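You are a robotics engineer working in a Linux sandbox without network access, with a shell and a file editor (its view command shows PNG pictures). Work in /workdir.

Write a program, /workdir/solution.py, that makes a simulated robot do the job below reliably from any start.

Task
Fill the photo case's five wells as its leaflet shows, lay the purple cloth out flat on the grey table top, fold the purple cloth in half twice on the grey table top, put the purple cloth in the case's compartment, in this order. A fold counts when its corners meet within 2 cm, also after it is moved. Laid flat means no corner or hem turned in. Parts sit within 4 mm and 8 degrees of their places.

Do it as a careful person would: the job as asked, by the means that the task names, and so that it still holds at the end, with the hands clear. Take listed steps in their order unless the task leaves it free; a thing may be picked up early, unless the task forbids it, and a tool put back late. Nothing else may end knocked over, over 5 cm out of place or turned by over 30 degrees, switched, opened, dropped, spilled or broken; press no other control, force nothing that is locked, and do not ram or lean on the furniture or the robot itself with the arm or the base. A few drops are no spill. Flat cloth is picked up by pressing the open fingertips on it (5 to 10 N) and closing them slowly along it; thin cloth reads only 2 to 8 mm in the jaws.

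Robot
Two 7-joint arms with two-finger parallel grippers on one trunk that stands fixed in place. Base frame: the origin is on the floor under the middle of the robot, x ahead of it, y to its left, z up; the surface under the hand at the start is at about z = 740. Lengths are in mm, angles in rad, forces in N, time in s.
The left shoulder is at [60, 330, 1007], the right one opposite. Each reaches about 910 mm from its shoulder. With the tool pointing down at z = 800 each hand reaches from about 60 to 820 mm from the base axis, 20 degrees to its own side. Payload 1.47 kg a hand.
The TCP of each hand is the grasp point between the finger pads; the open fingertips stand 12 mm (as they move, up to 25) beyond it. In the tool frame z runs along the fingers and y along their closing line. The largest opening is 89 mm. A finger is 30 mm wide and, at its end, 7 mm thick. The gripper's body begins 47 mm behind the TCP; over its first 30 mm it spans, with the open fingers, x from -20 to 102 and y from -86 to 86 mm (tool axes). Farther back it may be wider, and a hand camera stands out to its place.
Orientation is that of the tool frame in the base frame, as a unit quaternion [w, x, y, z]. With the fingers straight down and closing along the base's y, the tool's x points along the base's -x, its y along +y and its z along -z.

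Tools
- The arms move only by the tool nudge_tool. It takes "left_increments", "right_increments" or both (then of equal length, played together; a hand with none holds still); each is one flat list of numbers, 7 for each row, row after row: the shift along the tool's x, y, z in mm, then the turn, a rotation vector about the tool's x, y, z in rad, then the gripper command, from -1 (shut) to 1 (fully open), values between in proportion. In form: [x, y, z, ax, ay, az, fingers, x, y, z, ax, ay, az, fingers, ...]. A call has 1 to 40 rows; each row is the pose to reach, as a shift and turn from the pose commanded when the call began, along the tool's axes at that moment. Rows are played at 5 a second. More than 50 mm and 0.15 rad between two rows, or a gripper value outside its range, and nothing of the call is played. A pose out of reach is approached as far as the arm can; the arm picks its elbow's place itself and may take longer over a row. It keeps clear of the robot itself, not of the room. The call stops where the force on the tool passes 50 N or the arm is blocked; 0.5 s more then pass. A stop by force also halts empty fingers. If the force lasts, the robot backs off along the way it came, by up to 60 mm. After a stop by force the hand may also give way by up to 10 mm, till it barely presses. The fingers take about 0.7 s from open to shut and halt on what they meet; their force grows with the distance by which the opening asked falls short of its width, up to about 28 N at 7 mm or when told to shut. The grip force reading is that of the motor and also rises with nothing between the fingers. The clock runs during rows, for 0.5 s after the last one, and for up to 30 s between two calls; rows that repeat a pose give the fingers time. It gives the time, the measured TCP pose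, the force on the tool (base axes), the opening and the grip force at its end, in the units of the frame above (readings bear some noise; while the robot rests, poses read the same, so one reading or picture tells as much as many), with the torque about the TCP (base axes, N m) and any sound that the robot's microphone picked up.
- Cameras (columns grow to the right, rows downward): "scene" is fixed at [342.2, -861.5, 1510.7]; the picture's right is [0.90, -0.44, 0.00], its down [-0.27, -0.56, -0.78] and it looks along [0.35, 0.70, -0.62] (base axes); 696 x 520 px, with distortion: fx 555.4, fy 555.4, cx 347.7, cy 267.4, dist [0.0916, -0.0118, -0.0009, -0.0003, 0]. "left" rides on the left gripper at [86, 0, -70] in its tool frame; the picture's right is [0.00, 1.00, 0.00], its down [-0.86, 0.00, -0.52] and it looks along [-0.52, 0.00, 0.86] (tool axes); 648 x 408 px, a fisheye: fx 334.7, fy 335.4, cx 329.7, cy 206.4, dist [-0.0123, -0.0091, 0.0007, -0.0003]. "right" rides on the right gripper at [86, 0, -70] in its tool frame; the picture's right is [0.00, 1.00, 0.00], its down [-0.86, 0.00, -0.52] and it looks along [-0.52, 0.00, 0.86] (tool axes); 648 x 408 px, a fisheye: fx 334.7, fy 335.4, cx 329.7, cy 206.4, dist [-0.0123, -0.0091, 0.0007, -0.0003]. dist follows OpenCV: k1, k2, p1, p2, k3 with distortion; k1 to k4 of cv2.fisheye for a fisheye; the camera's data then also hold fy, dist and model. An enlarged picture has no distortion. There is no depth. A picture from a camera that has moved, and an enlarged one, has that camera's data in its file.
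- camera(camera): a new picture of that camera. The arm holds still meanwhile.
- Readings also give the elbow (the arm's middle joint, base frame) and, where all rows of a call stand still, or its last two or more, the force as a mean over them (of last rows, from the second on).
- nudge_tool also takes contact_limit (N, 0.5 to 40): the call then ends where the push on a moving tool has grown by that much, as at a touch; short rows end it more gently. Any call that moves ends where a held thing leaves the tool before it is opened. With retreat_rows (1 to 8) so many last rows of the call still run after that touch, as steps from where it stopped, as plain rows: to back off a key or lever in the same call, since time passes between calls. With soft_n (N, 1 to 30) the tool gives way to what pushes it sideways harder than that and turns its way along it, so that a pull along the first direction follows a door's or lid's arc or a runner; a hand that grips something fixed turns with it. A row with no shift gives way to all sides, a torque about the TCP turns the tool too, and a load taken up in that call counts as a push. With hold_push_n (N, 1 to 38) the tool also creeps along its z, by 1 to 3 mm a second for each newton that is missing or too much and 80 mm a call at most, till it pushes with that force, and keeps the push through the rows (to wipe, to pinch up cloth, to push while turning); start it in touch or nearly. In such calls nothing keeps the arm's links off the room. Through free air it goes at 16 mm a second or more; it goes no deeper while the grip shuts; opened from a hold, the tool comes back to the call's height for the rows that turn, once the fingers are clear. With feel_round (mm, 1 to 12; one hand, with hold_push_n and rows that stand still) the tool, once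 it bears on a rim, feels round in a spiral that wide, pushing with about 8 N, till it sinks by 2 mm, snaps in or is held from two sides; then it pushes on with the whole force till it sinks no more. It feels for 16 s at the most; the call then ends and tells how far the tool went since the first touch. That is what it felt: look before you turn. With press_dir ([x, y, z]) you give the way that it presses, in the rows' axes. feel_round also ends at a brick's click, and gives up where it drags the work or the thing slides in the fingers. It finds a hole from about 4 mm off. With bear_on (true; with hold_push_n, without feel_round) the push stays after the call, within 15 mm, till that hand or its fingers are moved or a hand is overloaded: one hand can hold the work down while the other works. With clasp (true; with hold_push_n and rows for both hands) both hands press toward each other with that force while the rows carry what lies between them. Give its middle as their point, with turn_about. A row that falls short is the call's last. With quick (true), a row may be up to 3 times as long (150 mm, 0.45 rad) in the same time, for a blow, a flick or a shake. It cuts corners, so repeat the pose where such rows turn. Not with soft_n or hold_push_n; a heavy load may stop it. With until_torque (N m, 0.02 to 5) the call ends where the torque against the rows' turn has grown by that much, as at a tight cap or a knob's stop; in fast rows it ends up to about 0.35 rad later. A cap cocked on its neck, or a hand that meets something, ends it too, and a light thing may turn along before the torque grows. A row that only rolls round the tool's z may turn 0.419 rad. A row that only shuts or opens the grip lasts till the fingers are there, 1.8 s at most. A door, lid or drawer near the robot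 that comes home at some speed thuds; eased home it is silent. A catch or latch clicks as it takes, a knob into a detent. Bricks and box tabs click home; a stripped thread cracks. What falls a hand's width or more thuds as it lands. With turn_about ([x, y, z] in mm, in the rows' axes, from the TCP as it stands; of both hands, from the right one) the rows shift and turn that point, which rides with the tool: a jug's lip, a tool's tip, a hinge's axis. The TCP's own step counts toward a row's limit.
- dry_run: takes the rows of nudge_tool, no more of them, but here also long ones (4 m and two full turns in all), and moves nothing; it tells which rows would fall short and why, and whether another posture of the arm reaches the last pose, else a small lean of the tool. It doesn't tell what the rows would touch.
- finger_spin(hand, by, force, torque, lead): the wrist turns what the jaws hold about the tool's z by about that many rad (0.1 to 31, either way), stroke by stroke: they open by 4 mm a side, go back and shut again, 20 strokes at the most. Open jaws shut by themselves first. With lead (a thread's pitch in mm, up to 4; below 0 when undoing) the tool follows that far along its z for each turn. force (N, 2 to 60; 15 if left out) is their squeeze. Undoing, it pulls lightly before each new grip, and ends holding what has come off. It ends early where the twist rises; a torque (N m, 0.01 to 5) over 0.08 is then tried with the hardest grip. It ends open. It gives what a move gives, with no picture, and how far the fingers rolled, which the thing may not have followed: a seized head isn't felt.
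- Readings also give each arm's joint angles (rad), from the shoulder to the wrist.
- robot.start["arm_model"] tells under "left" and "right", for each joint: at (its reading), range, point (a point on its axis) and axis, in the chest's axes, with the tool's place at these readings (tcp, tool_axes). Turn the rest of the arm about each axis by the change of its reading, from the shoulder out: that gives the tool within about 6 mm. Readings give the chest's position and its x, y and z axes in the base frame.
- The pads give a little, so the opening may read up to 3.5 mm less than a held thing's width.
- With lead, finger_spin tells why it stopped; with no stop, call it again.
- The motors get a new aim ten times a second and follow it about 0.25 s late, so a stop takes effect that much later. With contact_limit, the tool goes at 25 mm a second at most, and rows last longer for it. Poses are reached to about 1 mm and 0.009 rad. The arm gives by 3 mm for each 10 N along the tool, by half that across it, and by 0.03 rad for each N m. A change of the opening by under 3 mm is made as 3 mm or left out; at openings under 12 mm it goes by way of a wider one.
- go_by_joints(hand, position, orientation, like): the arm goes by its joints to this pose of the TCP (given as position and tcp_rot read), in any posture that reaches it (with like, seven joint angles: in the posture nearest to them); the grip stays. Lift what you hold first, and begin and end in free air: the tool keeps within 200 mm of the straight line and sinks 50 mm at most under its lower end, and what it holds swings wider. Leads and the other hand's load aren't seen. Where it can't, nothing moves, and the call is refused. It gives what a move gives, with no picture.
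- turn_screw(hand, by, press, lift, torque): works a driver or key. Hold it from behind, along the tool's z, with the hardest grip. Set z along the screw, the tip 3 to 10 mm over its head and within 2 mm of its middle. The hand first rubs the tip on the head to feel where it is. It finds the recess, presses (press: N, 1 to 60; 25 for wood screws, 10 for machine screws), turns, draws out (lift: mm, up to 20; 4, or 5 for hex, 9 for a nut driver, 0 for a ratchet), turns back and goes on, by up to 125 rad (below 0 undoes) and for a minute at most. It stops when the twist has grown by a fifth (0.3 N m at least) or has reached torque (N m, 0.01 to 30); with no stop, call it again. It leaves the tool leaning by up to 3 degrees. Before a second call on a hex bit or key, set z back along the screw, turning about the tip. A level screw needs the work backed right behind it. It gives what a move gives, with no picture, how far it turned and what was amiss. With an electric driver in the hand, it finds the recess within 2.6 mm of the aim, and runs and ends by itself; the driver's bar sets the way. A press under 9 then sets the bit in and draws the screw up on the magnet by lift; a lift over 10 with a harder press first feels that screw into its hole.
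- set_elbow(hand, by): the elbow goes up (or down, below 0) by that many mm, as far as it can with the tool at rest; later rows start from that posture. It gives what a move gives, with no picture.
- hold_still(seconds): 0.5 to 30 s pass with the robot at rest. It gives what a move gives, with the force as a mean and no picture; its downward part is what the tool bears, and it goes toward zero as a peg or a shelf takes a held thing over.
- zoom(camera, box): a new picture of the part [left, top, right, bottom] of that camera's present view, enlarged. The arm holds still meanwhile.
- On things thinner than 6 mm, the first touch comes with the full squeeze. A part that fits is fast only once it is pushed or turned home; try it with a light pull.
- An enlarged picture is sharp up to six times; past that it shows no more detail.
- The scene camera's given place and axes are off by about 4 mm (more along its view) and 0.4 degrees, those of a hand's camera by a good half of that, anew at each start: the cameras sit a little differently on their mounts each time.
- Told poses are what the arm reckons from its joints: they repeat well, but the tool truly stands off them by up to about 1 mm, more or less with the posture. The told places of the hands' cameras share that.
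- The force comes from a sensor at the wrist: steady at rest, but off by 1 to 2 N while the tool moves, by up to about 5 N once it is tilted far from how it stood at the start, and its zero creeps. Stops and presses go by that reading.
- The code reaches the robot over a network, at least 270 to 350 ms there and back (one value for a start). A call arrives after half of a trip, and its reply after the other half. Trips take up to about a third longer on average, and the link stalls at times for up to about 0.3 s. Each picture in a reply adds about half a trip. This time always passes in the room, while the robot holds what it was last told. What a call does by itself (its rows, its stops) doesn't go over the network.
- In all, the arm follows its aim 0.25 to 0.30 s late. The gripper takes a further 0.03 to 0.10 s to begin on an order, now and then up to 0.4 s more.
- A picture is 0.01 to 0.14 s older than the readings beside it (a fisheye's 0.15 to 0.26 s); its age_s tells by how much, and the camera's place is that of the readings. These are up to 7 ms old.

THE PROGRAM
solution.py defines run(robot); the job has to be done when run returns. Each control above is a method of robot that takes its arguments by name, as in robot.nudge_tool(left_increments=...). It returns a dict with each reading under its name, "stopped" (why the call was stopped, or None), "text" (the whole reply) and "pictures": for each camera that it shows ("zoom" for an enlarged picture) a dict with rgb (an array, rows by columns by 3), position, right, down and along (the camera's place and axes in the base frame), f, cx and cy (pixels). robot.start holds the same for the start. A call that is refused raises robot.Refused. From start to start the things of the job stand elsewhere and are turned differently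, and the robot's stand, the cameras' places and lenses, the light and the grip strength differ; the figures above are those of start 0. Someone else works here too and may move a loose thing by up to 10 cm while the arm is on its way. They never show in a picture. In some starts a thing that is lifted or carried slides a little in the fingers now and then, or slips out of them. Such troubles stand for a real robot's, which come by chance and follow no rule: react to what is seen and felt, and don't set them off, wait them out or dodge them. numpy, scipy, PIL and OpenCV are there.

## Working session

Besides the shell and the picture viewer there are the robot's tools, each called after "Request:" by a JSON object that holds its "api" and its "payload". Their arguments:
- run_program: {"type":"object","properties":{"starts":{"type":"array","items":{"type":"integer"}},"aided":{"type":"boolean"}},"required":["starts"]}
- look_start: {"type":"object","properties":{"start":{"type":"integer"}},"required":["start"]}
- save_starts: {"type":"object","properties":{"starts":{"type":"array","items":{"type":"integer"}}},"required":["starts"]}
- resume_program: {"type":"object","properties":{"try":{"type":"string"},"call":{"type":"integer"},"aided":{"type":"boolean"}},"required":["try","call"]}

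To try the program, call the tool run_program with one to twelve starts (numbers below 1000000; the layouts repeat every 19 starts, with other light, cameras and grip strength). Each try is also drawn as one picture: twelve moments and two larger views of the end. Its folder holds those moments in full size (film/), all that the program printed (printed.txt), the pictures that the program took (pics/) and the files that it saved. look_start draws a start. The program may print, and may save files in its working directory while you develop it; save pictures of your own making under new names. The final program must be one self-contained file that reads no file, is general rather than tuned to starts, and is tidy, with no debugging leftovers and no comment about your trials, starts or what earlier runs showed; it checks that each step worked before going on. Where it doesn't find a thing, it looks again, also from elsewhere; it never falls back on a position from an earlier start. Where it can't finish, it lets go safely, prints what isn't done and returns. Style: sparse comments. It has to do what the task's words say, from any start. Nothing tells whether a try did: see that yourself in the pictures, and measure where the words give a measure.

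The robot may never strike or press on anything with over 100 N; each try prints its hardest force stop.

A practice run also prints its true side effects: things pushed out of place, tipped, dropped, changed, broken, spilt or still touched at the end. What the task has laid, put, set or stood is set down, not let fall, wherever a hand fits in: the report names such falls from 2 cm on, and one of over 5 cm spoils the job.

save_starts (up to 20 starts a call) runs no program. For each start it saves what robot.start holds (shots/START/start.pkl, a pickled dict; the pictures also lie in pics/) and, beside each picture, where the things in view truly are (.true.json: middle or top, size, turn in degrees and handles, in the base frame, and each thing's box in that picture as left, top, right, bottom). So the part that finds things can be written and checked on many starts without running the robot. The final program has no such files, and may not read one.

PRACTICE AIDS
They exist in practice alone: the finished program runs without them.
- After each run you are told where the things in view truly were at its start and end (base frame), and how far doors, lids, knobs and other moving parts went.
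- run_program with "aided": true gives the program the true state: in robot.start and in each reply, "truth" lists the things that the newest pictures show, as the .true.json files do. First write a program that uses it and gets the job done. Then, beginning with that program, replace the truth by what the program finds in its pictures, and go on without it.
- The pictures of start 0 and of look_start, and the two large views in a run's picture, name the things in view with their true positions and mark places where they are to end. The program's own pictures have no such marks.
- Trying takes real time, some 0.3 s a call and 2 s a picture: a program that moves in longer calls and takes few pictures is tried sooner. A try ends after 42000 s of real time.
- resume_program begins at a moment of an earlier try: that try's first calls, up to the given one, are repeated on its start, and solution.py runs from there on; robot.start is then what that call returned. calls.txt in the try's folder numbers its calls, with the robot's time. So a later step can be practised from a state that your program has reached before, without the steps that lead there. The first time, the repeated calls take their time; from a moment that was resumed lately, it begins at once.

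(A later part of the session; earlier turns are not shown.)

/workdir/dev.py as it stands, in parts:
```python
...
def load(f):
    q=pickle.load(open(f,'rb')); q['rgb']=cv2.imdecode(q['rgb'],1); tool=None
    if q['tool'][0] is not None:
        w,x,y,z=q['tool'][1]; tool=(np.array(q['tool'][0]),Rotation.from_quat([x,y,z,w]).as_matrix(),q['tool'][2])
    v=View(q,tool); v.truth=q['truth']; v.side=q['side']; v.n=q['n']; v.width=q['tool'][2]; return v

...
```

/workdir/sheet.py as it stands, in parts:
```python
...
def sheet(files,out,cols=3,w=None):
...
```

```bash
cd /workdir; cat src/motion.py; cat src/main.py; cat sheet.py
```

```text
# ---------------------------------------------------------------- motion

UPPER_ARM, FOREARM, WRIST = (52.5, 293.0), (77.5, 342.5), (76.0, 246.0)
TOOL_BALLS = np.array([[0, 0, 5, 18], [0, 35, -55, 30], [0, -35, -55, 30], [0, 25, -120, 42], [0, -25, -120, 42], [-35, 0, -104, 22],
                       [92, 0, -85, 24], [55, 0, -95, 22], [0, 0, -180, 55], [0, 0, -240, 55]], float)


class Posture:
    """An arm with its elbow straight up, for one pose of the tool or a stack of them."""

    def __init__(self, hand, position, rot):
        self.shoulder, self.position, self.rot = hand.shoulder, np.asarray(position, float), rot
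        upper, fore, along = np.hypot(*UPPER_ARM), np.hypot(*FOREARM), rot[..., 2]
        back = self.position - WRIST[1] * along - hand.shoulder
        hinge = unit(np.cross(UP, back))
        for _ in range(6):
            self.wrist = back + WRIST[0] * unit(np.cross(hinge, along))
            out, length = unit(at(self.wrist, 0)), np.linalg.norm(self.wrist, axis=-1)
            slope = np.arccos(self.wrist[..., 2] / length)
            lift, drop = (np.arccos(np.clip((a * a + length ** 2 - b * b) / (2 * a * length), -1, 1))
                          for a, b in ((upper, fore), (fore, upper)))
            tilt = slope + drop + np.arctan2(*FOREARM)
            self.forearm = at(out * np.sin(tilt)[..., None], np.cos(tilt))
            before, hinge = hinge, unit(np.cross(self.forearm, along))
        self.elbow = upper * at(out * np.sin(slope - lift)[..., None], np.cos(slope - lift))
        level, lean = np.cross(UP, out), slope - lift - np.arctan2(*UPPER_ARM)
        twist = np.arctan2(dot(np.cross(level, hinge), self.forearm), dot(level, hinge))
        bend = np.arccos(np.clip(dot(self.forearm, along), -1, 1))
        self.roll = np.arctan2(-dot(hinge, rot[..., 0]), -dot(hinge, rot[..., 1]))
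        self.joints = np.stack([hand.sense * np.arctan2(out[..., 1], out[..., 0]), lean, 0 * lean, tilt - lean,
                                hand.sense * twist, bend, hand.sense * self.roll], -1)
        # Radians to spare before a joint's end or a singularity.
        self.ease = np.min([2.9 - np.abs(self.roll), bend - 0.2, 2.45 - bend, 1.9 - np.abs(twist),
                            tilt - lean - 0.75, 3.12 - tilt + lean, 100 * dot(before, hinge) - 99], axis=0)

    @cached_property
    def balls(self):
        """Rows of centre and radius that cover the arm: the gripper first, the upper arm last."""
        arm = [(self.wrist - reach * self.forearm, 60) for reach in range(0, 301, 60)]
        arm += [(self.elbow * share, 75) for share in (1, 0.66, 0.33, 0)]
        return np.vstack([np.c_[self.position + TOOL_BALLS[:, :3] @ self.rot.T, TOOL_BALLS[:, 3]],
                          [np.r_[self.shoulder + centre, radius] for centre, radius in arm]])


def ball_gap(first, second):
    return float((np.linalg.norm(first[:, None, :3] - second[:, :3], axis=2) - first[:, 3:] - second[:, 3]).min())


class Hand:
    def __init__(self, side, start):
        self.side = side
        model = start["arm_model"][side]
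        self.shoulder, self.sense = np.add(model["point"][0], start["chest position"]), np.sign(model["axis"][0][2])
        self.mount, self.cast = np.zeros(6), np.zeros(3)
        self.lens = start["pictures"][side]
        self.read(start)
        self.opening = self.width

    def read(self, reply):
        w, x, y, z = reply[self.side + "_tcp_rot"]
        self.rot = Rotation.from_quat([x, y, z, w]).as_matrix()
        self.pos = np.array(reply[self.side + "_position"], float)
        self.force = np.array(reply[self.side + "_ft_force"], float)  # dev
        self.width = float(reply[self.side + "_width"])
        self.elbow = np.array(reply[self.side + "_elbow"], float) - self.shoulder
        self.joints = np.array(reply[self.side + "_joint angles"], float)
        self.roll = self.sense * self.joints[6]

    def reaches(self, position, rot, spare=0.0):
        return Posture(self, position, rot).ease > spare

    def viewpoint(self):
        """The camera as it stands now, for aiming; it holds no present picture."""
        axes = self.rot @ turn([0, 1, 0], -CAMERA_PITCH)
        return View(dict(self.lens, position=self.pos + self.rot @ CAMERA_IN_TOOL,
                         right=axes[:, 1], down=-axes[:, 0], along=axes[:, 2]))

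    def view(self, picture):
        return View(picture, (self.pos, self.rot, self.width), self.mount, self.cast)

    def yaw(self):
        return bearing(self.rot[:, 1]) - 90

    def twist(self, pose=None):
        """The yaw of a pose or of the present one, counted from the arm's own bearing and kept off the wrist's stop."""
        position, rot, *_ = pose or (self.pos, self.rot)
        return np.clip((bearing(rot[:, 1]) - 90 - bearing(position - self.shoulder)) % 360, 60, 300)

    def fingertips(self):
        return self.pos + tip_length(20) * self.rot[:, 2]

    def rest(self, pose=None):
        return self.shoulder + [310, 100 * np.sign(self.shoulder[1]), 25], tool_axes(self.twist(pose)), None

    def vantage(self, target, distance, yaw, pitch=0, off=22):
        """A pose near that yaw in which the camera sees the target, `off` degrees from the fingers' line."""
        axis = at(left_of(self.shoulder - target), 0)
        ways = product((0, 15, -15, 30, -30, 45), range(-180, 180, 20))
        for lean, swerve in sorted(ways, key=lambda way: 3 * abs(way[0]) + abs(way[1])):
            rot = turn(axis, lean) @ tool_axes(yaw + swerve, pitch)
            posture = Posture(self, target - rot @ (CAMERA_IN_TOOL + distance * turn([0, 1, 0], -off)[:, 2]), rot)
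            if posture.ease > 0 and norm(posture.wrist[:2]) > 190:
                return posture.position, rot
        raise GiveUp(f"the {self.side} hand cannot get a view of {np.round(target)}")

    def turn_between(self, roll_now, rot_from, position, rot_to):
        """Split a turn into a swing of the tool's z and the roll that stays off the wrist's stop."""
        axis = np.cross(rot_from[:, 2], rot_to[:, 2])
        swing = unit(axis) * np.arctan2(norm(axis), rot_from[:, 2] @ rot_to[:, 2])
        swung = Rotation.from_rotvec(swing).as_matrix() @ rot_from
        roll = np.arctan2(rot_to[:, 0] @ swung[:, 1], rot_to[:, 0] @ swung[:, 0])
        if abs(roll) > 0.15:
            roll += 2 * np.pi * np.round((Posture(self, position, rot_to).roll - roll_now - roll) / (2 * np.pi))
        return swing, roll, roll_now + roll


class Robot:
    """Moves and pictures in the base frame."""

    def __init__(self, api):
        self.api, self.stopped = api, None
        self.left, self.right = self.hands = Hand("left", api.start), Hand("right", api.start)

    def note(self, reply):
        self.left.read(reply)
        self.right.read(reply)
        self.stopped = reply["stopped"]

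    def play(self, tracks, **options):
        """Play rows of (position, axes, opening) per hand; False if a call was cut short."""
        count = len(next(iter(tracks.values())))
        first = last = 0
        while last < count:
            rows, last = {hand: [] for hand in tracks}, first
            while last < min(count, first + 40):
                steps = {hand: np.r_[hand.rot.T @ (track[last][0] - hand.pos),
                                     Rotation.from_matrix(hand.rot.T @ track[last][1]).as_rotvec(),
                                     np.clip(2 * track[last][2] / MAX_OPENING - 1, -1, 1)]
                         for hand, track in tracks.items()}
                if max(norm(step[3:6]) for step in steps.values()) > 2.9:
                    break
                for hand, step in steps.items():
                    rows[hand] += np.round(step, 5).tolist()
                last += 1
            self.note(self.api.nudge_tool(**{hand.side + "_increments": rows[hand] for hand in rows}, **options))
            aims = {hand: track[last - 1] for hand, track in tracks.items()}
            for hand, aim in aims.items():
                hand.opening = aim[2]
            if self.stopped or any(norm(hand.pos - aim[0]) > 16 or norm(hand.rot - aim[1]) > 0.2 for hand, aim in aims.items()):
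                return False
            first = last - 1
        return True

    def rows(self, paths, speed=240.0, spin=0.72):
        """Rows that take hands together through waypoints (position, axes, opening); None keeps a value."""
        tracks = {hand: [] for hand in paths}
        state = {hand: (hand.pos, hand.rot, hand.opening, hand.roll) for hand in paths}
        for index in range(len(next(iter(paths.values())))):
            legs, count = {}, 1
            for hand, path in paths.items():
                pos, rot, opening, wrist = state[hand]
                goal = [old if new is None else new for old, new in zip(state[hand], path[index])]
                shift = np.asarray(goal[0], float) - pos
                swing, roll, wrist = hand.turn_between(wrist, rot, pos + shift, goal[1])
                legs[hand] = (pos, shift, rot, swing, roll, opening, goal[2] - opening)
                state[hand] = (pos + shift, goal[1], goal[2], wrist)
                count = max(count, int(np.ceil(5 * max(norm(shift) / speed, np.hypot(norm(swing), roll) / spin))))
            for hand, (pos, shift, rot, swing, roll, opening, spread) in legs.items():
                for s in np.arange(1, count + 1) / count:
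                    axes = Rotation.from_rotvec(swing * s).as_matrix() @ rot @ turn(UP, np.degrees(roll * s))
                    tracks[hand].append((pos + shift * s, axes, opening + spread * s))
        return tracks

    def follow(self, paths, speed=240.0, settle=1, **options):
        return self.play({hand: track + track[-1:] * settle for hand, track in self.rows(paths, speed).items()}, **options)

    def rearrange(self, goals, again=True):
        """Take hands to their goals and an idle one to rest, in the order that keeps the arms apart."""
        def nearest(paths):
            balls = [[Posture(hand, *row[:2]).balls for row in track] for hand, track in self.rows(paths).items()]
            return round(min(30, *map(ball_gap, *balls)) / 3)

        stay, goals = (None, None, None), {hand: goals.get(hand) or hand.rest() for hand in self.hands}
        orders = [{hand: [goals[hand]] for hand in self.hands}]
        orders += [{first: [goals[first], stay], second: [stay, goals[second]]} for first, second in (self.hands, self.hands[::-1])]
        orders += [{hand: [hand.rest(), hand.rest(goals[hand]), *path] for hand, path in order.items()} for order in orders]
        if self.follow(max(orders, key=nearest)):
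            return True
        say("  REARRANGE FAILED")
        for hand in 2 * self.hands:
            if again and norm(hand.pos - hand.rest()[0]) > 20:
                self.move(hand, at(hand.pos, max(hand.pos[2], TABLE_Z + 180)))
                self.swing_to(hand, *hand.rest()[:2])
        return again and self.rearrange(goals, False)

    def move(self, hand, position=None, rot=None, opening=None, **options):
        return self.follow({hand: [(position, rot, opening)]}, **options)

    def travel(self, hand, position, rot, opening=None, floor=TABLE_Z + 130):
        """Go there by way of a height at which the hand clears what is on the table; if the arm falls short, by way of its rest."""
        def go():
            path = [(at(hand.pos, floor), None, None)] if hand.pos[2] < floor - 1 else []
            if position[2] < floor:
                path.append((at(position, floor), rot, opening))
            return self.follow({hand: path + [(position, rot, opening)]})

        if not go() and not self.stopped:
            say("  TRAVEL FAILED")
            if not self.follow({hand: [hand.rest()]}):
                self.swing_to(hand, *hand.rest()[:2])
            self.swing_to(hand, at(position, max(position[2], TABLE_Z + 200)), rot)
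            go()

    def swing_to(self, hand, position, rot):
        """Go by the joints to that pose with the elbow up, if there is a way."""
        x, y, z, w = Rotation.from_matrix(rot).as_quat()
        with suppress(self.api.Refused):
            self.note(self.api.go_by_joints(hand=hand.side, position=position.tolist(), orientation=[w, x, y, z],
                                            like=Posture(hand, position, rot).joints.tolist()))

    def untangle(self, hand):
        """In free air, bring an elbow that has drifted round back to the top."""
        upright = Posture(hand, hand.pos, hand.rot)
        with suppress(self.api.Refused):
            if norm(hand.elbow - upright.elbow) > 80:
                self.note(self.api.set_elbow(hand=hand.side, by=float(max(upright.elbow[2] - hand.elbow[2], 10))))
        if norm(hand.elbow - upright.elbow) > 110 or abs(hand.joints[2]) > 1.0:
            self.swing_to(hand, upright.position, upright.rot)

    def grip(self, hands, opening, rows=1, settle=1, **options):
        """Open or shut; of jaws held aslant the lower finger stays in its place."""
        tracks = {}
        for hand in hands:
            widths = np.interp(range(1, rows + settle + 1), (0, rows), (hand.opening, opening))
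            tracks[hand] = [(hand.pos + upper_side(hand.rot) * (max(width, 4) - max(hand.opening, 4)) / 2, hand.rot, width)
                            for width in widths]
        return self.play(tracks, **options)

    def look(self, hand, bare=False):
        """A wide picture; unless bare, the gripper is masked in it."""
        picture = self.api.camera(camera=hand.side)["pictures"][hand.side]
        return View(picture, cast=hand.cast) if bare else hand.view(picture)

    def zoom(self, hand, centre, radius):
        """An enlarged picture of the ball of that radius round `centre`."""
        aim = hand.viewpoint()
        pixels, size = aim.project(centre + radius * heading(np.arange(0, 360, 45)) @ aim.axes[:, :2].T), aim.size
        low = np.clip(pixels.min(0), 0, size - 40)
        box = np.r_[low, np.clip(pixels.max(0), low + 39, size - 1)]
        picture = self.api.zoom(camera=hand.side, box=np.round(box).tolist())["pictures"]["zoom"]
        return hand.view(picture)


# ---------------------------------------------------------------- the job

STEPS = ["fill the wells", "lay the cloth flat", "fold the cloth", "fold the cloth again", "put the cloth in the compartment"]
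FUSSY_TRIES = (True, True, True, False, False)


class Job:
    def __init__(self, api):
        self.robot = Robot(api)
        self.room = Room(self.robot)
        self.packer, self.folder = Packer(self.robot, self.room), Folder(self.robot, self.room)
        self.done = 0

    def uncover_wells(self):
        robot, room = self.robot, self.room
        for yaw in (-70, -110, -70, -200, -290):
            robot.follow({robot.left: [robot.left.rest()]})
            if room.measure_wells(yaw):
                return
            if room.heap.gap(room.foam().outline()).min() < 0:
                self.folder.draw_out(self.folder.survey())
            robot.rearrange({})
            room.survey()
        raise GiveUp("the wells were not found")

    def lay_flat(self, shape):
        folder = self.folder
        if not folder.is_flat(shape):
            shape = folder.flatten(shape)
        for bearable in (2.6, 2.6, 4, 8, np.inf):
            if not self.robot.left.mount.any():
                shape = folder.calibrate(shape)
            if folder.square_up(shape):
                shape = folder.survey()
            if folder.is_flat(shape):
                curl = folder.least_curl(shape)
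                folder.press_corners(shape)
                shape = folder.survey()
                if folder.is_flat(shape) and (curl < bearable or folder.least_curl(shape) < bearable):
                    break
            shape = folder.flatten(shape)
        return shape

    def fold_and_stow(self, shape):
        """Go on from the flat cloth for as long as each step is seen to have worked, or to have changed nothing."""
        folder = self.folder
        looks = {2: folder.is_flat, 3: folder.is_strip, 4: folder.is_packet, 5: folder.is_stowed}
        steps = {2: folder.fold, 3: folder.fold_again, 4: folder.stow}
        self.done = 2
        for _ in range(16):
            say("PHASE", STEPS[self.done])
            if not steps[self.done](shape):
                break
            height = TABLE_Z + 4.5 * self.done - 4
            shape = folder.survey(height)
            if folder.rumpled and folder.smooth_strip(shape):
                shape = folder.survey(height - 4.5)
            if looks[self.done + 1](shape):
                self.done += 1
            elif not looks[self.done](shape):
                break
            if self.done == len(STEPS):
                return shape
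        self.done = 1
        return shape

    def work(self):
        robot, packer, folder = self.robot, self.packer, self.folder
        self.room.survey()
        self.uncover_wells()
        packer.fill(KINDS)
        self.done = 1
        say("PHASE", STEPS[self.done])
        packer.make_room()
        shape = folder.survey()
        for folder.fussy in FUSSY_TRIES:
            if self.done < len(STEPS):
                say("PHASE again")
                shape = self.fold_and_stow(self.lay_flat(shape))
        if self.done < len(STEPS):
            raise GiveUp("the cloth would not fold neatly")
        say("PHASE check")
        robot.rearrange({})
        packer.fill(packer.unseated(KINDS))

    def withdraw(self):
        """Set down whatever is still held and take the hands clear."""
        robot = self.robot
        if any(map(holds_cloth, robot.hands)):
            self.folder.put_down()
        for hand in robot.hands:
            if hand.width > hand.opening + 3:
                robot.move(hand, at(hand.pos, TABLE_Z + 25), speed=25, contact_limit=3)
                robot.grip([hand], hand.width + 14, rows=3)
                robot.move(hand, hand.pos + 100 * UP, speed=120)
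        robot.rearrange({})


def run(robot):
    robot = Spy(robot)  # dev
    job = Job(robot)
    try:
        job.work()
        print("Done: the wells are filled and the cloth lies folded in the compartment.")
    except (GiveUp, robot.Refused) as trouble:
        print(f"Stopped: {trouble}. Not done: {', '.join(STEPS[job.done:] or STEPS[:1])}.")
        say("STOPPED", trouble)
    except Exception:  # dev
        say(__import__("traceback").format_exc())
    with suppress(GiveUp, robot.Refused):
        job.withdraw()
    say("END", job.done, Spy.me.state["t"])
import sys,cv2,numpy as np,os
def sheet(files,out,cols=3,w=None):
    ims=[cv2.imread(f) if isinstance(f,str) else f for f in files]
    if w: ims=[cv2.resize(i,(w,int(i.shape[0]*w/i.shape[1])),interpolation=cv2.INTER_AREA) for i in ims]
    H=max(i.shape[0] for i in ims);W=max(i.shape[1] for i in ims)
    rows=(len(ims)+cols-1)//cols
    S=np.zeros((rows*H,cols*W,3),np.uint8)
    for k,i in enumerate(ims):
        y,x=k//cols*H,k%cols*W
        S[y:y+i.shape[0],x:x+i.shape[1]]=i
        if isinstance(files[k],str): cv2.putText(S,os.path.basename(files[k])[:-4],(x+4,y+16),0,0.5,(0,0,255),1)
    cv2.imwrite(out,S)
if __name__=='__main__':
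    sheet(sys.argv[4:],sys.argv[1],int(sys.argv[2]),int(sys.argv[3]) or None)
```

```bash
cd /workdir; cat > v/s258.py <<'E'
import json,glob
from sheet import sheet
fs=sorted(glob.glob('runs/080_start258/pics/*.png'))[-12:]
for f in fs:
    d=json.load(open(f[:-4]+'.json'))
    print(f.split('/')[-1],[round(x) for x in d['position']],[round(x,2) for x in d['along']], d.get('t'))
sheet(fs,'v/a.png',4,400)
E
./py v/s258.py; ls runs/080_start258/film
```

```text
134_zoom.png [412, -181, 1053] [-0.18, -0.28, -0.94] None
137_right.png [489, -180, 1301] [0.0, -0.12, -0.99] None
139_zoom.png [417, -136, 966] [0.05, -0.51, -0.86] None
141_zoom.png [493, -176, 966] [-0.47, -0.22, -0.85] None
143_zoom.png [524, -344, 948] [-0.52, -0.04, -0.85] None
146_zoom.png [480, -417, 947] [-0.21, 0.47, -0.86] None
149_zoom.png [442, -254, 820] [0.06, -0.67, -0.74] None
156_zoom.png [408, -14, 921] [-0.68, -0.22, -0.7] None
162_zoom.png [422, -11, 911] [-0.79, 0.0, -0.61] None
172_zoom.png [348, 40, 911] [0.24, -0.75, -0.62] None
178_zoom.png [417, 40, 910] [0.78, -0.25, -0.58] None
188_right.png [673, 106, 955] [0.02, 0.0, -1.0] None
00_0s.png
01_20s.png
02_41s.png
03_59s.png
04_80s.png
05_98s.png
06_130s.png
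07_155s.png
08_186s.png
09_223s.png
10_271s.png
11_316s.png
```

View /workdir/v/a.png

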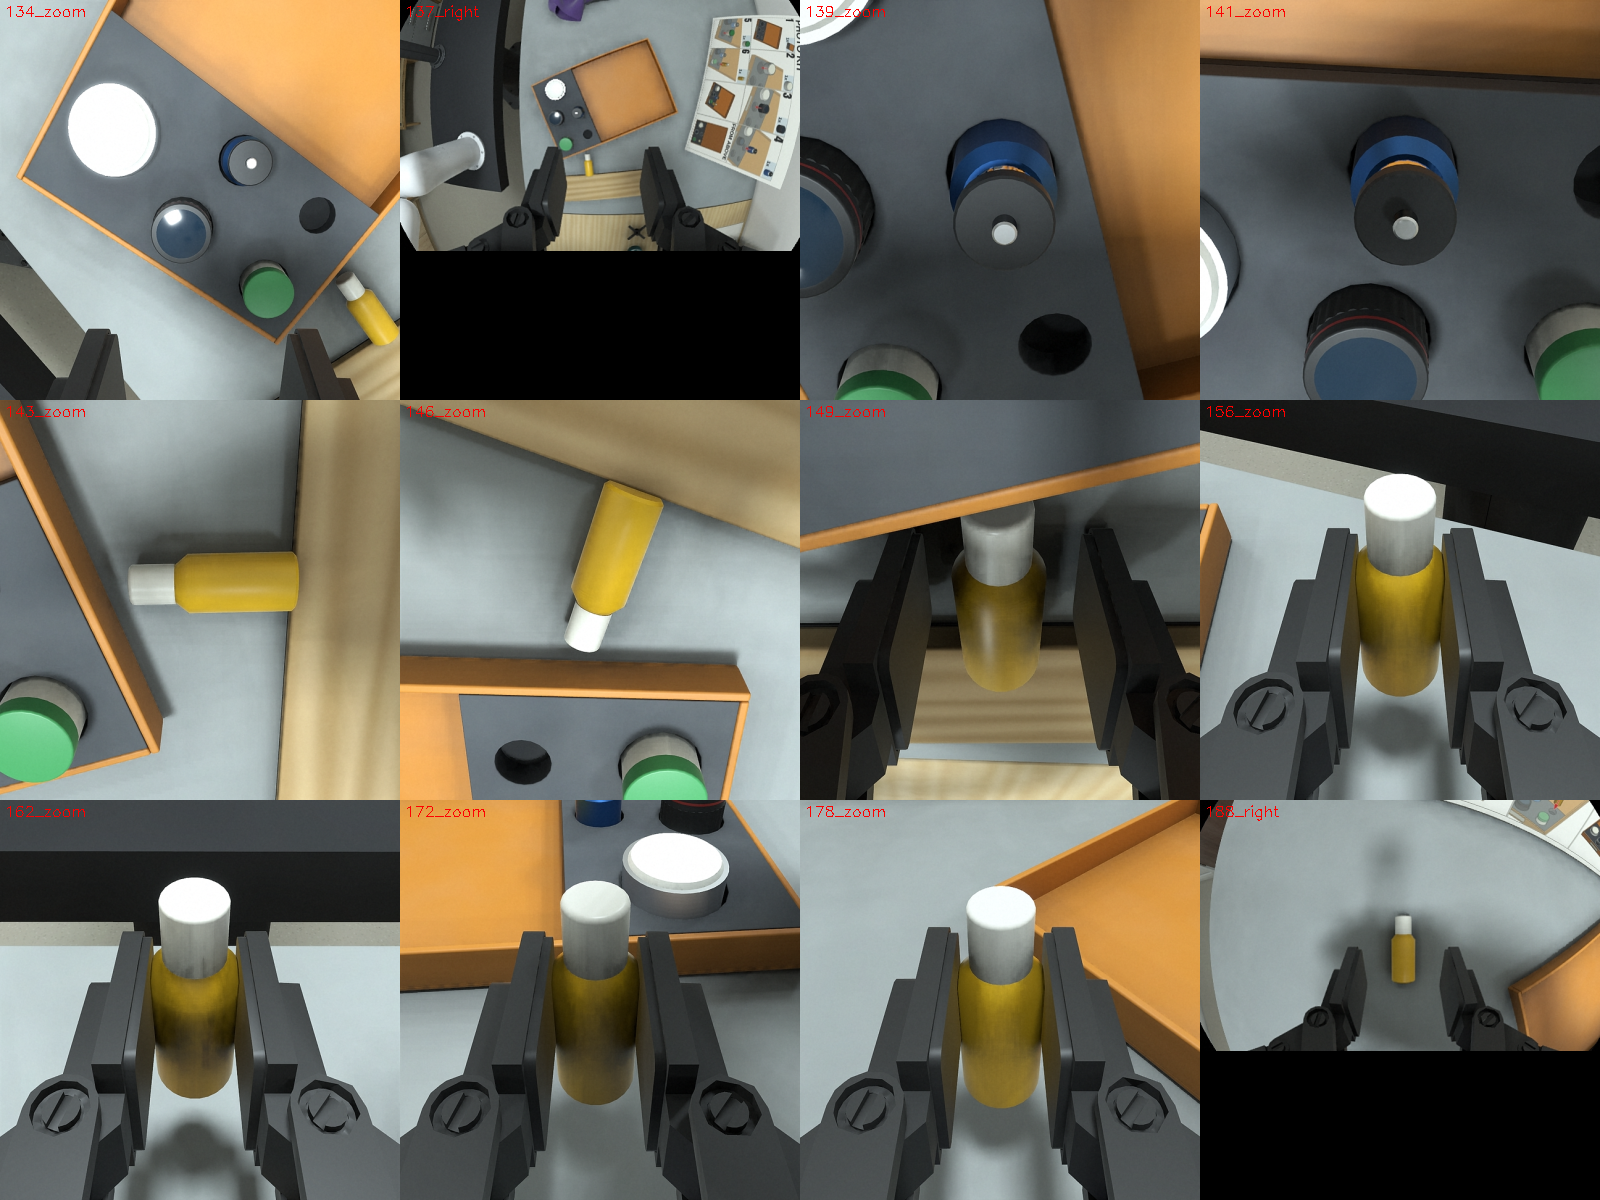

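```bash
cd /workdir; cat v/e76.py; cat build.py; cat src/room.py; sed -n 1,60p src/partsee.py
```

```text
def _work(self):
    robot,room,f=self.robot,self.room,self.folder
    robot.rearrange({}); room.survey()
    shape=f.survey(); say('FLAT',f.is_flat(shape))
    for k in range(2):
        if not f.open_dog_ears(shape): break
        f.survey(); shape=f.survey(); say('FLAT',f.is_flat(shape))
    f.least_curl(shape); f.press_corners(shape); shape=f.survey(); say('FLAT',f.is_flat(shape)); f.least_curl(shape)
    raise GiveUp('experiment over')
Job.work=_work
"""build.py [dev]: dev = thin loader of a frozen copy with logging; else the final file"""
import sys,re,time
src=''.join(open(f'/workdir/src/{f}.py').read() for f in open('/workdir/src/ORDER').read().split())
if sys.argv[1:]:
    spy=open('/workdir/dev.py').read(); spy=spy[spy.index('class Spy'):]
    out=src+'\nimport sys,time,pickle,os,json\n'+spy
    for f in sys.argv[2:]: out+=open(f).read()
else:
    lines=[l for l in src.split('\n') if not re.match(r'\s*(say\(|Spy\.me)',l) and not l.endswith('# dev')]
    out='\n'.join(lines)
compile(out,'solution.py','exec'); open('/workdir/solution.py','w').write(out); print(len(out.split('\n')),'lines')


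# ---------------------------------------------------------------- what stands where

WELL_PLAY = 1.0


class Room:
    def __init__(self, robot):
        self.robot = robot
        self.table = self.case = self.board = self.leaflet = self.heap = None
        self.cloth = self.overview = self.first_look = None
        self.wells, self.parts = {}, {}
        self.sightings, self.false_leads = [], []

    def survey(self):
        robot, left, right = self.robot, self.robot.left, self.robot.right
        for x, y in ((480, -230), (420, -160), (550, -300)):
            robot.follow({left: [(*left.vantage(at([x, y + 490], TABLE_Z), 590, 90, -18), MAX_OPENING)],
                          right: [(*right.vantage(at([x, y], TABLE_Z), 590, 270, -26, 26), MAX_OPENING)]})
            views = [robot.look(left), robot.look(right)]
            for hand, view in zip((left, right), views):
                hand.cast = view.cast = colour_cast(view)
            self.table = find_table(*views)
            if self.take_in(views) and self.heap:
                return
        raise GiveUp("the case or the cloth was not found")

    def take_in(self, views):
        case, heap = find_case(views[-1], self.table), find_heap(views, self.table)
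        if heap is not None:
            self.cloth, self.heap = heap.mean(0), Prism(heap, TABLE_Z + 55)
        if case is not None:
            self.case, self.board, self.overview = case, find_board(views[-1], self.table), views[-1]
            known = [thing for thing in (self.case, self.board, self.heap) if thing]
            self.leaflet = find_leaflet(views[-1], self.table, known) or self.leaflet
            say("  room", self.table.centre, case.centre, case.yaw, self.cloth)
        return case is not None

    def look_for_case(self):
        robot, hand = self.robot, self.robot.right
        for yaw in (270, 180, 90):
            target = at(np.minimum(self.case.centre, [550, -180]), TABLE_Z)
            robot.travel(hand, *hand.vantage(target, 560, yaw, -24, 24))
            if self.take_in([robot.look(hand)]):
                return
        raise GiveUp("the case was not found")

    def check_case(self, view):
        """Look for the case anew unless the picture shows it where it was."""
        case = find_case(view, self.table)
        if case is None or np.abs(case.corners() - self.case.corners()).max() > 15:
            self.robot.rearrange({})
            self.look_for_case()

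    def compartment(self):
        return Box(self.case.point(COMPARTMENT_AT), self.case.yaw, *COMPARTMENT_SIZE)

    def foam(self):
        return Box(self.case.point(FOAM_AT), self.case.yaw, *FOAM_SIZE)

    def well_view(self, yaw, distance=290, along=0):
        hand, target = self.robot.right, at(self.case.point(np.add(FOAM_AT, [0, along])), CASE_TOP)
        yaw += bearing(target - hand.shoulder)
        self.robot.travel(hand, *hand.vantage(target, distance, yaw, -12 if distance > 250 else 0, 20))
        return self.robot.zoom(hand, target, 0.42 * distance)

    def measure_wells(self, first_yaw):
        """Find the wells, give each its part by width, and learn how the right camera sits."""
        kinds = sorted(KINDS, key=lambda kind: -kind.radius)
        views = [self.well_view(first_yaw)]
        wells = find_wells(views[0], self.foam())
        if wells is None or np.abs(wells[:, 2] - [kind.radius + WELL_PLAY for kind in kinds]).max() > 2:
            return False
        wells[:, 2] = [kind.radius + WELL_PLAY for kind in kinds]
        views += [self.well_view(*pose) for pose in ((-70, 180, -50), (-160,), (-250,), (-250, 180, 50))]
        mount, places, seen = calibrate(views, wells)
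        say("  calibrated", mount, seen * 100)
        if seen > 0.8:
            self.robot.right.mount = mount
            self.overview.remount(mount)
            self.case = find_case(self.overview, self.table) or self.case
            self.wells = dict(zip(kinds, self.case.local(places)))
        return seen > 0.8

    def well(self, kind):
        return self.case.point(self.wells[kind])

    def ground(self, xy):
        if self.case.gap(xy) < 0:
            return CASE_FLOOR if self.compartment().gap(xy) < 0 else CASE_TOP
        return BOARD_TOP if self.board and self.board.gap(xy) < 0 else TABLE_Z

    def look_for_parts(self, kinds, attempt):
        """Note roughly where those parts are; each attempt looks from another place."""
        robot, hand = self.robot, self.robot.right
        corner = self.table.centre - self.table.half
        shift, yaw = (((240, 220), 270), ((240, 260), 180), ((200, 180), 90), ((300, 420), 270))[attempt % 4]
        robot.travel(hand, *hand.vantage(at(corner + shift, TABLE_Z), 480, yaw, -15, 20), MAX_OPENING)
        robot.untangle(hand)
        view = robot.look(hand)
        self.parts = {kind: part for kind, part in self.parts.items() if kind not in kinds}

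        def allowed(grid):
            free = (self.table.gap(grid) < (0 if attempt < 2 else 90)) & (grid[..., 0] < corner[0] + 450)
            free &= np.linalg.norm(grid - hand.shoulder[:2], axis=-1) < 730
            if self.leaflet:
                free &= self.leaflet.gap(grid) > 20
            return free if self.first_look else free & (self.case.gap(grid) > 0)

        self.sightings = spot_parts(view, None if attempt % 4 else self.first_look, kinds, allowed, self.ground)
        self.first_look = self.first_look or view
        self.parts.update({kind: leads[0] for kind in kinds if (leads := self.leads(kind))})
        for kind in kinds: say("  spotted", kind.name, [(p.centre[:2].round().tolist(), round(p.score * 100)) for p in self.leads(kind)])  # dev

    def leads(self, kind):
        """The sightings of that kind, the most promising first."""
        def promise(part):
            def here(others):
                return [other for other in others if norm((other.centre - part.centre)[:2]) < 24]

            rival = any(other.score > part.score for other in here(self.sightings))
            refuted = sum(other.kind is kind for other in here(self.false_leads))
            return part.score - 0.15 * rival - 0.25 * refuted - 0.3 * (self.foam().gap(part.centre) < 10)

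        return sorted((part for part in self.sightings if part.kind is kind), key=promise, reverse=True)

    def furniture(self):
        return [thing for thing in (self.case, self.board, self.leaflet) if thing]

    def obstacles(self):
        case = self.case
        walls = [Box(case.point(middle), case.yaw, *size, CASE_TOP) for middle, size in CASE_BLOCKS]
        neighbour = Box(self.table.centre - [0, TABLE_SIZE[1] + 10], 0, *TABLE_SIZE, TABLE_Z + 70)
        stand = [Box(hand.shoulder, 0, 150, 150, hand.shoulder[2] + 80) for hand in self.robot.hands]
        return walls + self.furniture()[1:] + stand + [neighbour, Box([0, 0], 0, 380, 940, TABLE_Z + 20)]

    def clearance(self, hand, position, rot, opening, skip=None):
        """How far the gripper and the wrist stay from what stands on the table, and from its top but for the fingertips."""
        things = self.obstacles() + [part for kind, part in self.parts.items() if kind is not skip]
        local = gripper_points(round(opening))
        points = np.vstack([position + local @ rot.T, hand.shoulder + Posture(hand, position, rot).wrist])
        height = points[:, 2] - TABLE_Z + np.r_[np.where(local[:, 2] > -20, 12, 0), 0]
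        gaps = np.min([height] + [thing.distance(points) for thing in things], axis=0)
        return float(min(gaps[:-1].min(), gaps[-1] - 75))


# ---------------------------------------------------------------- seeing the parts

class Kind:
    """A turned part: its profile as (height, radius, colour of the stretch that ends there), from the foot up."""

    def __init__(self, name, key_colour, diameter, profile, rims, badge=None):
        self.name, self.key_colour, self.badge = name, key_colour, badge or key_colour
        self.radius, self.rims = diameter / 2, np.array(rims, float)
        self.profile = np.array([(0, 0)] + [point[:2] for point in profile], float)
        self.colours = [point[2] for point in profile]
        self.height = self.profile[:, 0].max()

    def resting_height(self, axis):
        return self.height / 2 * abs(axis[2]) + self.radius * norm(axis[:2])

    @cache
    def stencil(self, slant):
        """Per colour, spots in the picture plane and their weights, for a view `slant` degrees off the axis."""
        sine, cosine = np.sin(np.radians(slant)), np.cos(np.radians(slant))
        names = sorted({colour for colour in self.colours if colour})
        canvas, depth = np.zeros((101, 101), int), []
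        around = heading(np.arange(0, 360, 1.5))
        for start, end, colour in zip(self.profile, self.profile[1:], self.colours):
            for height, radius in np.linspace(start, end, int(1.5 * norm(end - start)) + 2):
                height, (front, side) = height - self.height / 2, (radius * around).T
                label = np.full(len(side), names.index(colour) + 1 if colour else -1)
                depth.append(np.c_[height * cosine + front * sine, height * sine - front * cosine, side, label])
        depth = np.vstack(depth)
        _, along, across, label = np.round(depth[np.argsort(depth[:, 0])]).astype(int).T
        canvas[across + 50, along + 50] = label
        spots, stencil = lattice((-50, -50), (51, 51), 2), {}
        for label, colour in enumerate(names, 1):
            inside = canvas == label
            halo = (cv2.dilate(np.uint8(inside), disc(5)) > 0) & ~inside & (canvas >= 0)
            weights = (inside - 0.8 * halo * inside.sum() / max(halo.sum(), 1))[::2, ::2] * 8 / ((canvas > 0).sum() + (canvas != 0).sum())
            stencil[colour] = spots[weights != 0], weights[weights != 0]
        return stencil


# In the leaflet's order; each stands upright in the well of its own width.
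KINDS = [
    Kind("puck light", "white", 52,
         [(0, 24.5, None), (1.5, 26, None), (28.5, 26, None), (28.5, 23, "white"), (32, 22, "white"), (33, 0, "white")],
         [(0, 24.6), (1.5, 25.9), (28.4, 26), (31.5, 22)]),
    Kind("macro lens", "black", 38.5,
         [(0, 18.6, "black"), (8, 19, "black"), (32.3, 19, "black"), (34.1, 19, "red"), (38, 18.6, "black"),
          (38, 15.4, "black"), (38, 0, "blue")],
         [(0, 18.6), (32.3, 18.8), (34.1, 18.8), (38, 18.65), (38, 15.45)], badge="red"),
    Kind("ball head", "blue", 29,
         [(0, 14.4, "blue"), (30, 14.4, "blue"), (34, 11, "blue"), (41, 8, None), (46, 4, None),
          (46, 12.5, "black"), (51, 12.5, "black"), (51, 3, "black"), (56, 3, None), (56, 0, None)],
         [(0.7, 14.3), (30, 14.4), (46.5, 12.6), (50.9, 12.35), (55.6, 3)]),
    Kind("putty pot", "green", 33.7,
         [(0, 16.5, "cream"), (27, 16.5, "cream"), (36, 16.75, "green"), (36, 0, "green")],
         [(1.3, 16.5), (27.3, 16.7), (35.4, 16.65)]),
    Kind("lens spray", "yellow", 22,
         [(0, 11, "yellow"), (41, 11, "yellow"), (46, 7.5, "yellow"), (62, 7.5, "white"), (62, 0, "white")],
         [(1.2, 10.9), (45.8, 7.7), (61.2, 7.45)]),
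```

```bash
cd /workdir; cat > v/s255.py <<'E'
import json,glob
from sheet import sheet
fs=[f for f in sorted(glob.glob('runs/080_start255/pics/*_zoom.png'),key=lambda f:int(f.split('/')[-1].split('_')[0])) if json.load(open(f[:-4]+'.json'))['position'][2]>1150]
print(len(fs))
sheet(fs[:48],'v/a.png',8,240)
sheet(fs[48:],'v/b.png',8,240)
E
./py v/s255.py
```

```text
38Traceback (most recent call last):
  File "/workdir/v/s255.py", line 6, in <module>
    sheet(fs[48:],'v/b.png',8,240)
    ~~~~~^^^^^^^^^^^^^^^^^^^^^^^^^
  File "/workdir/sheet.py", line 5, in sheet
    H=max(i.shape[0] for i in ims);W=max(i.shape[1] for i in ims)
ValueError: max() iterable argument is empty
```

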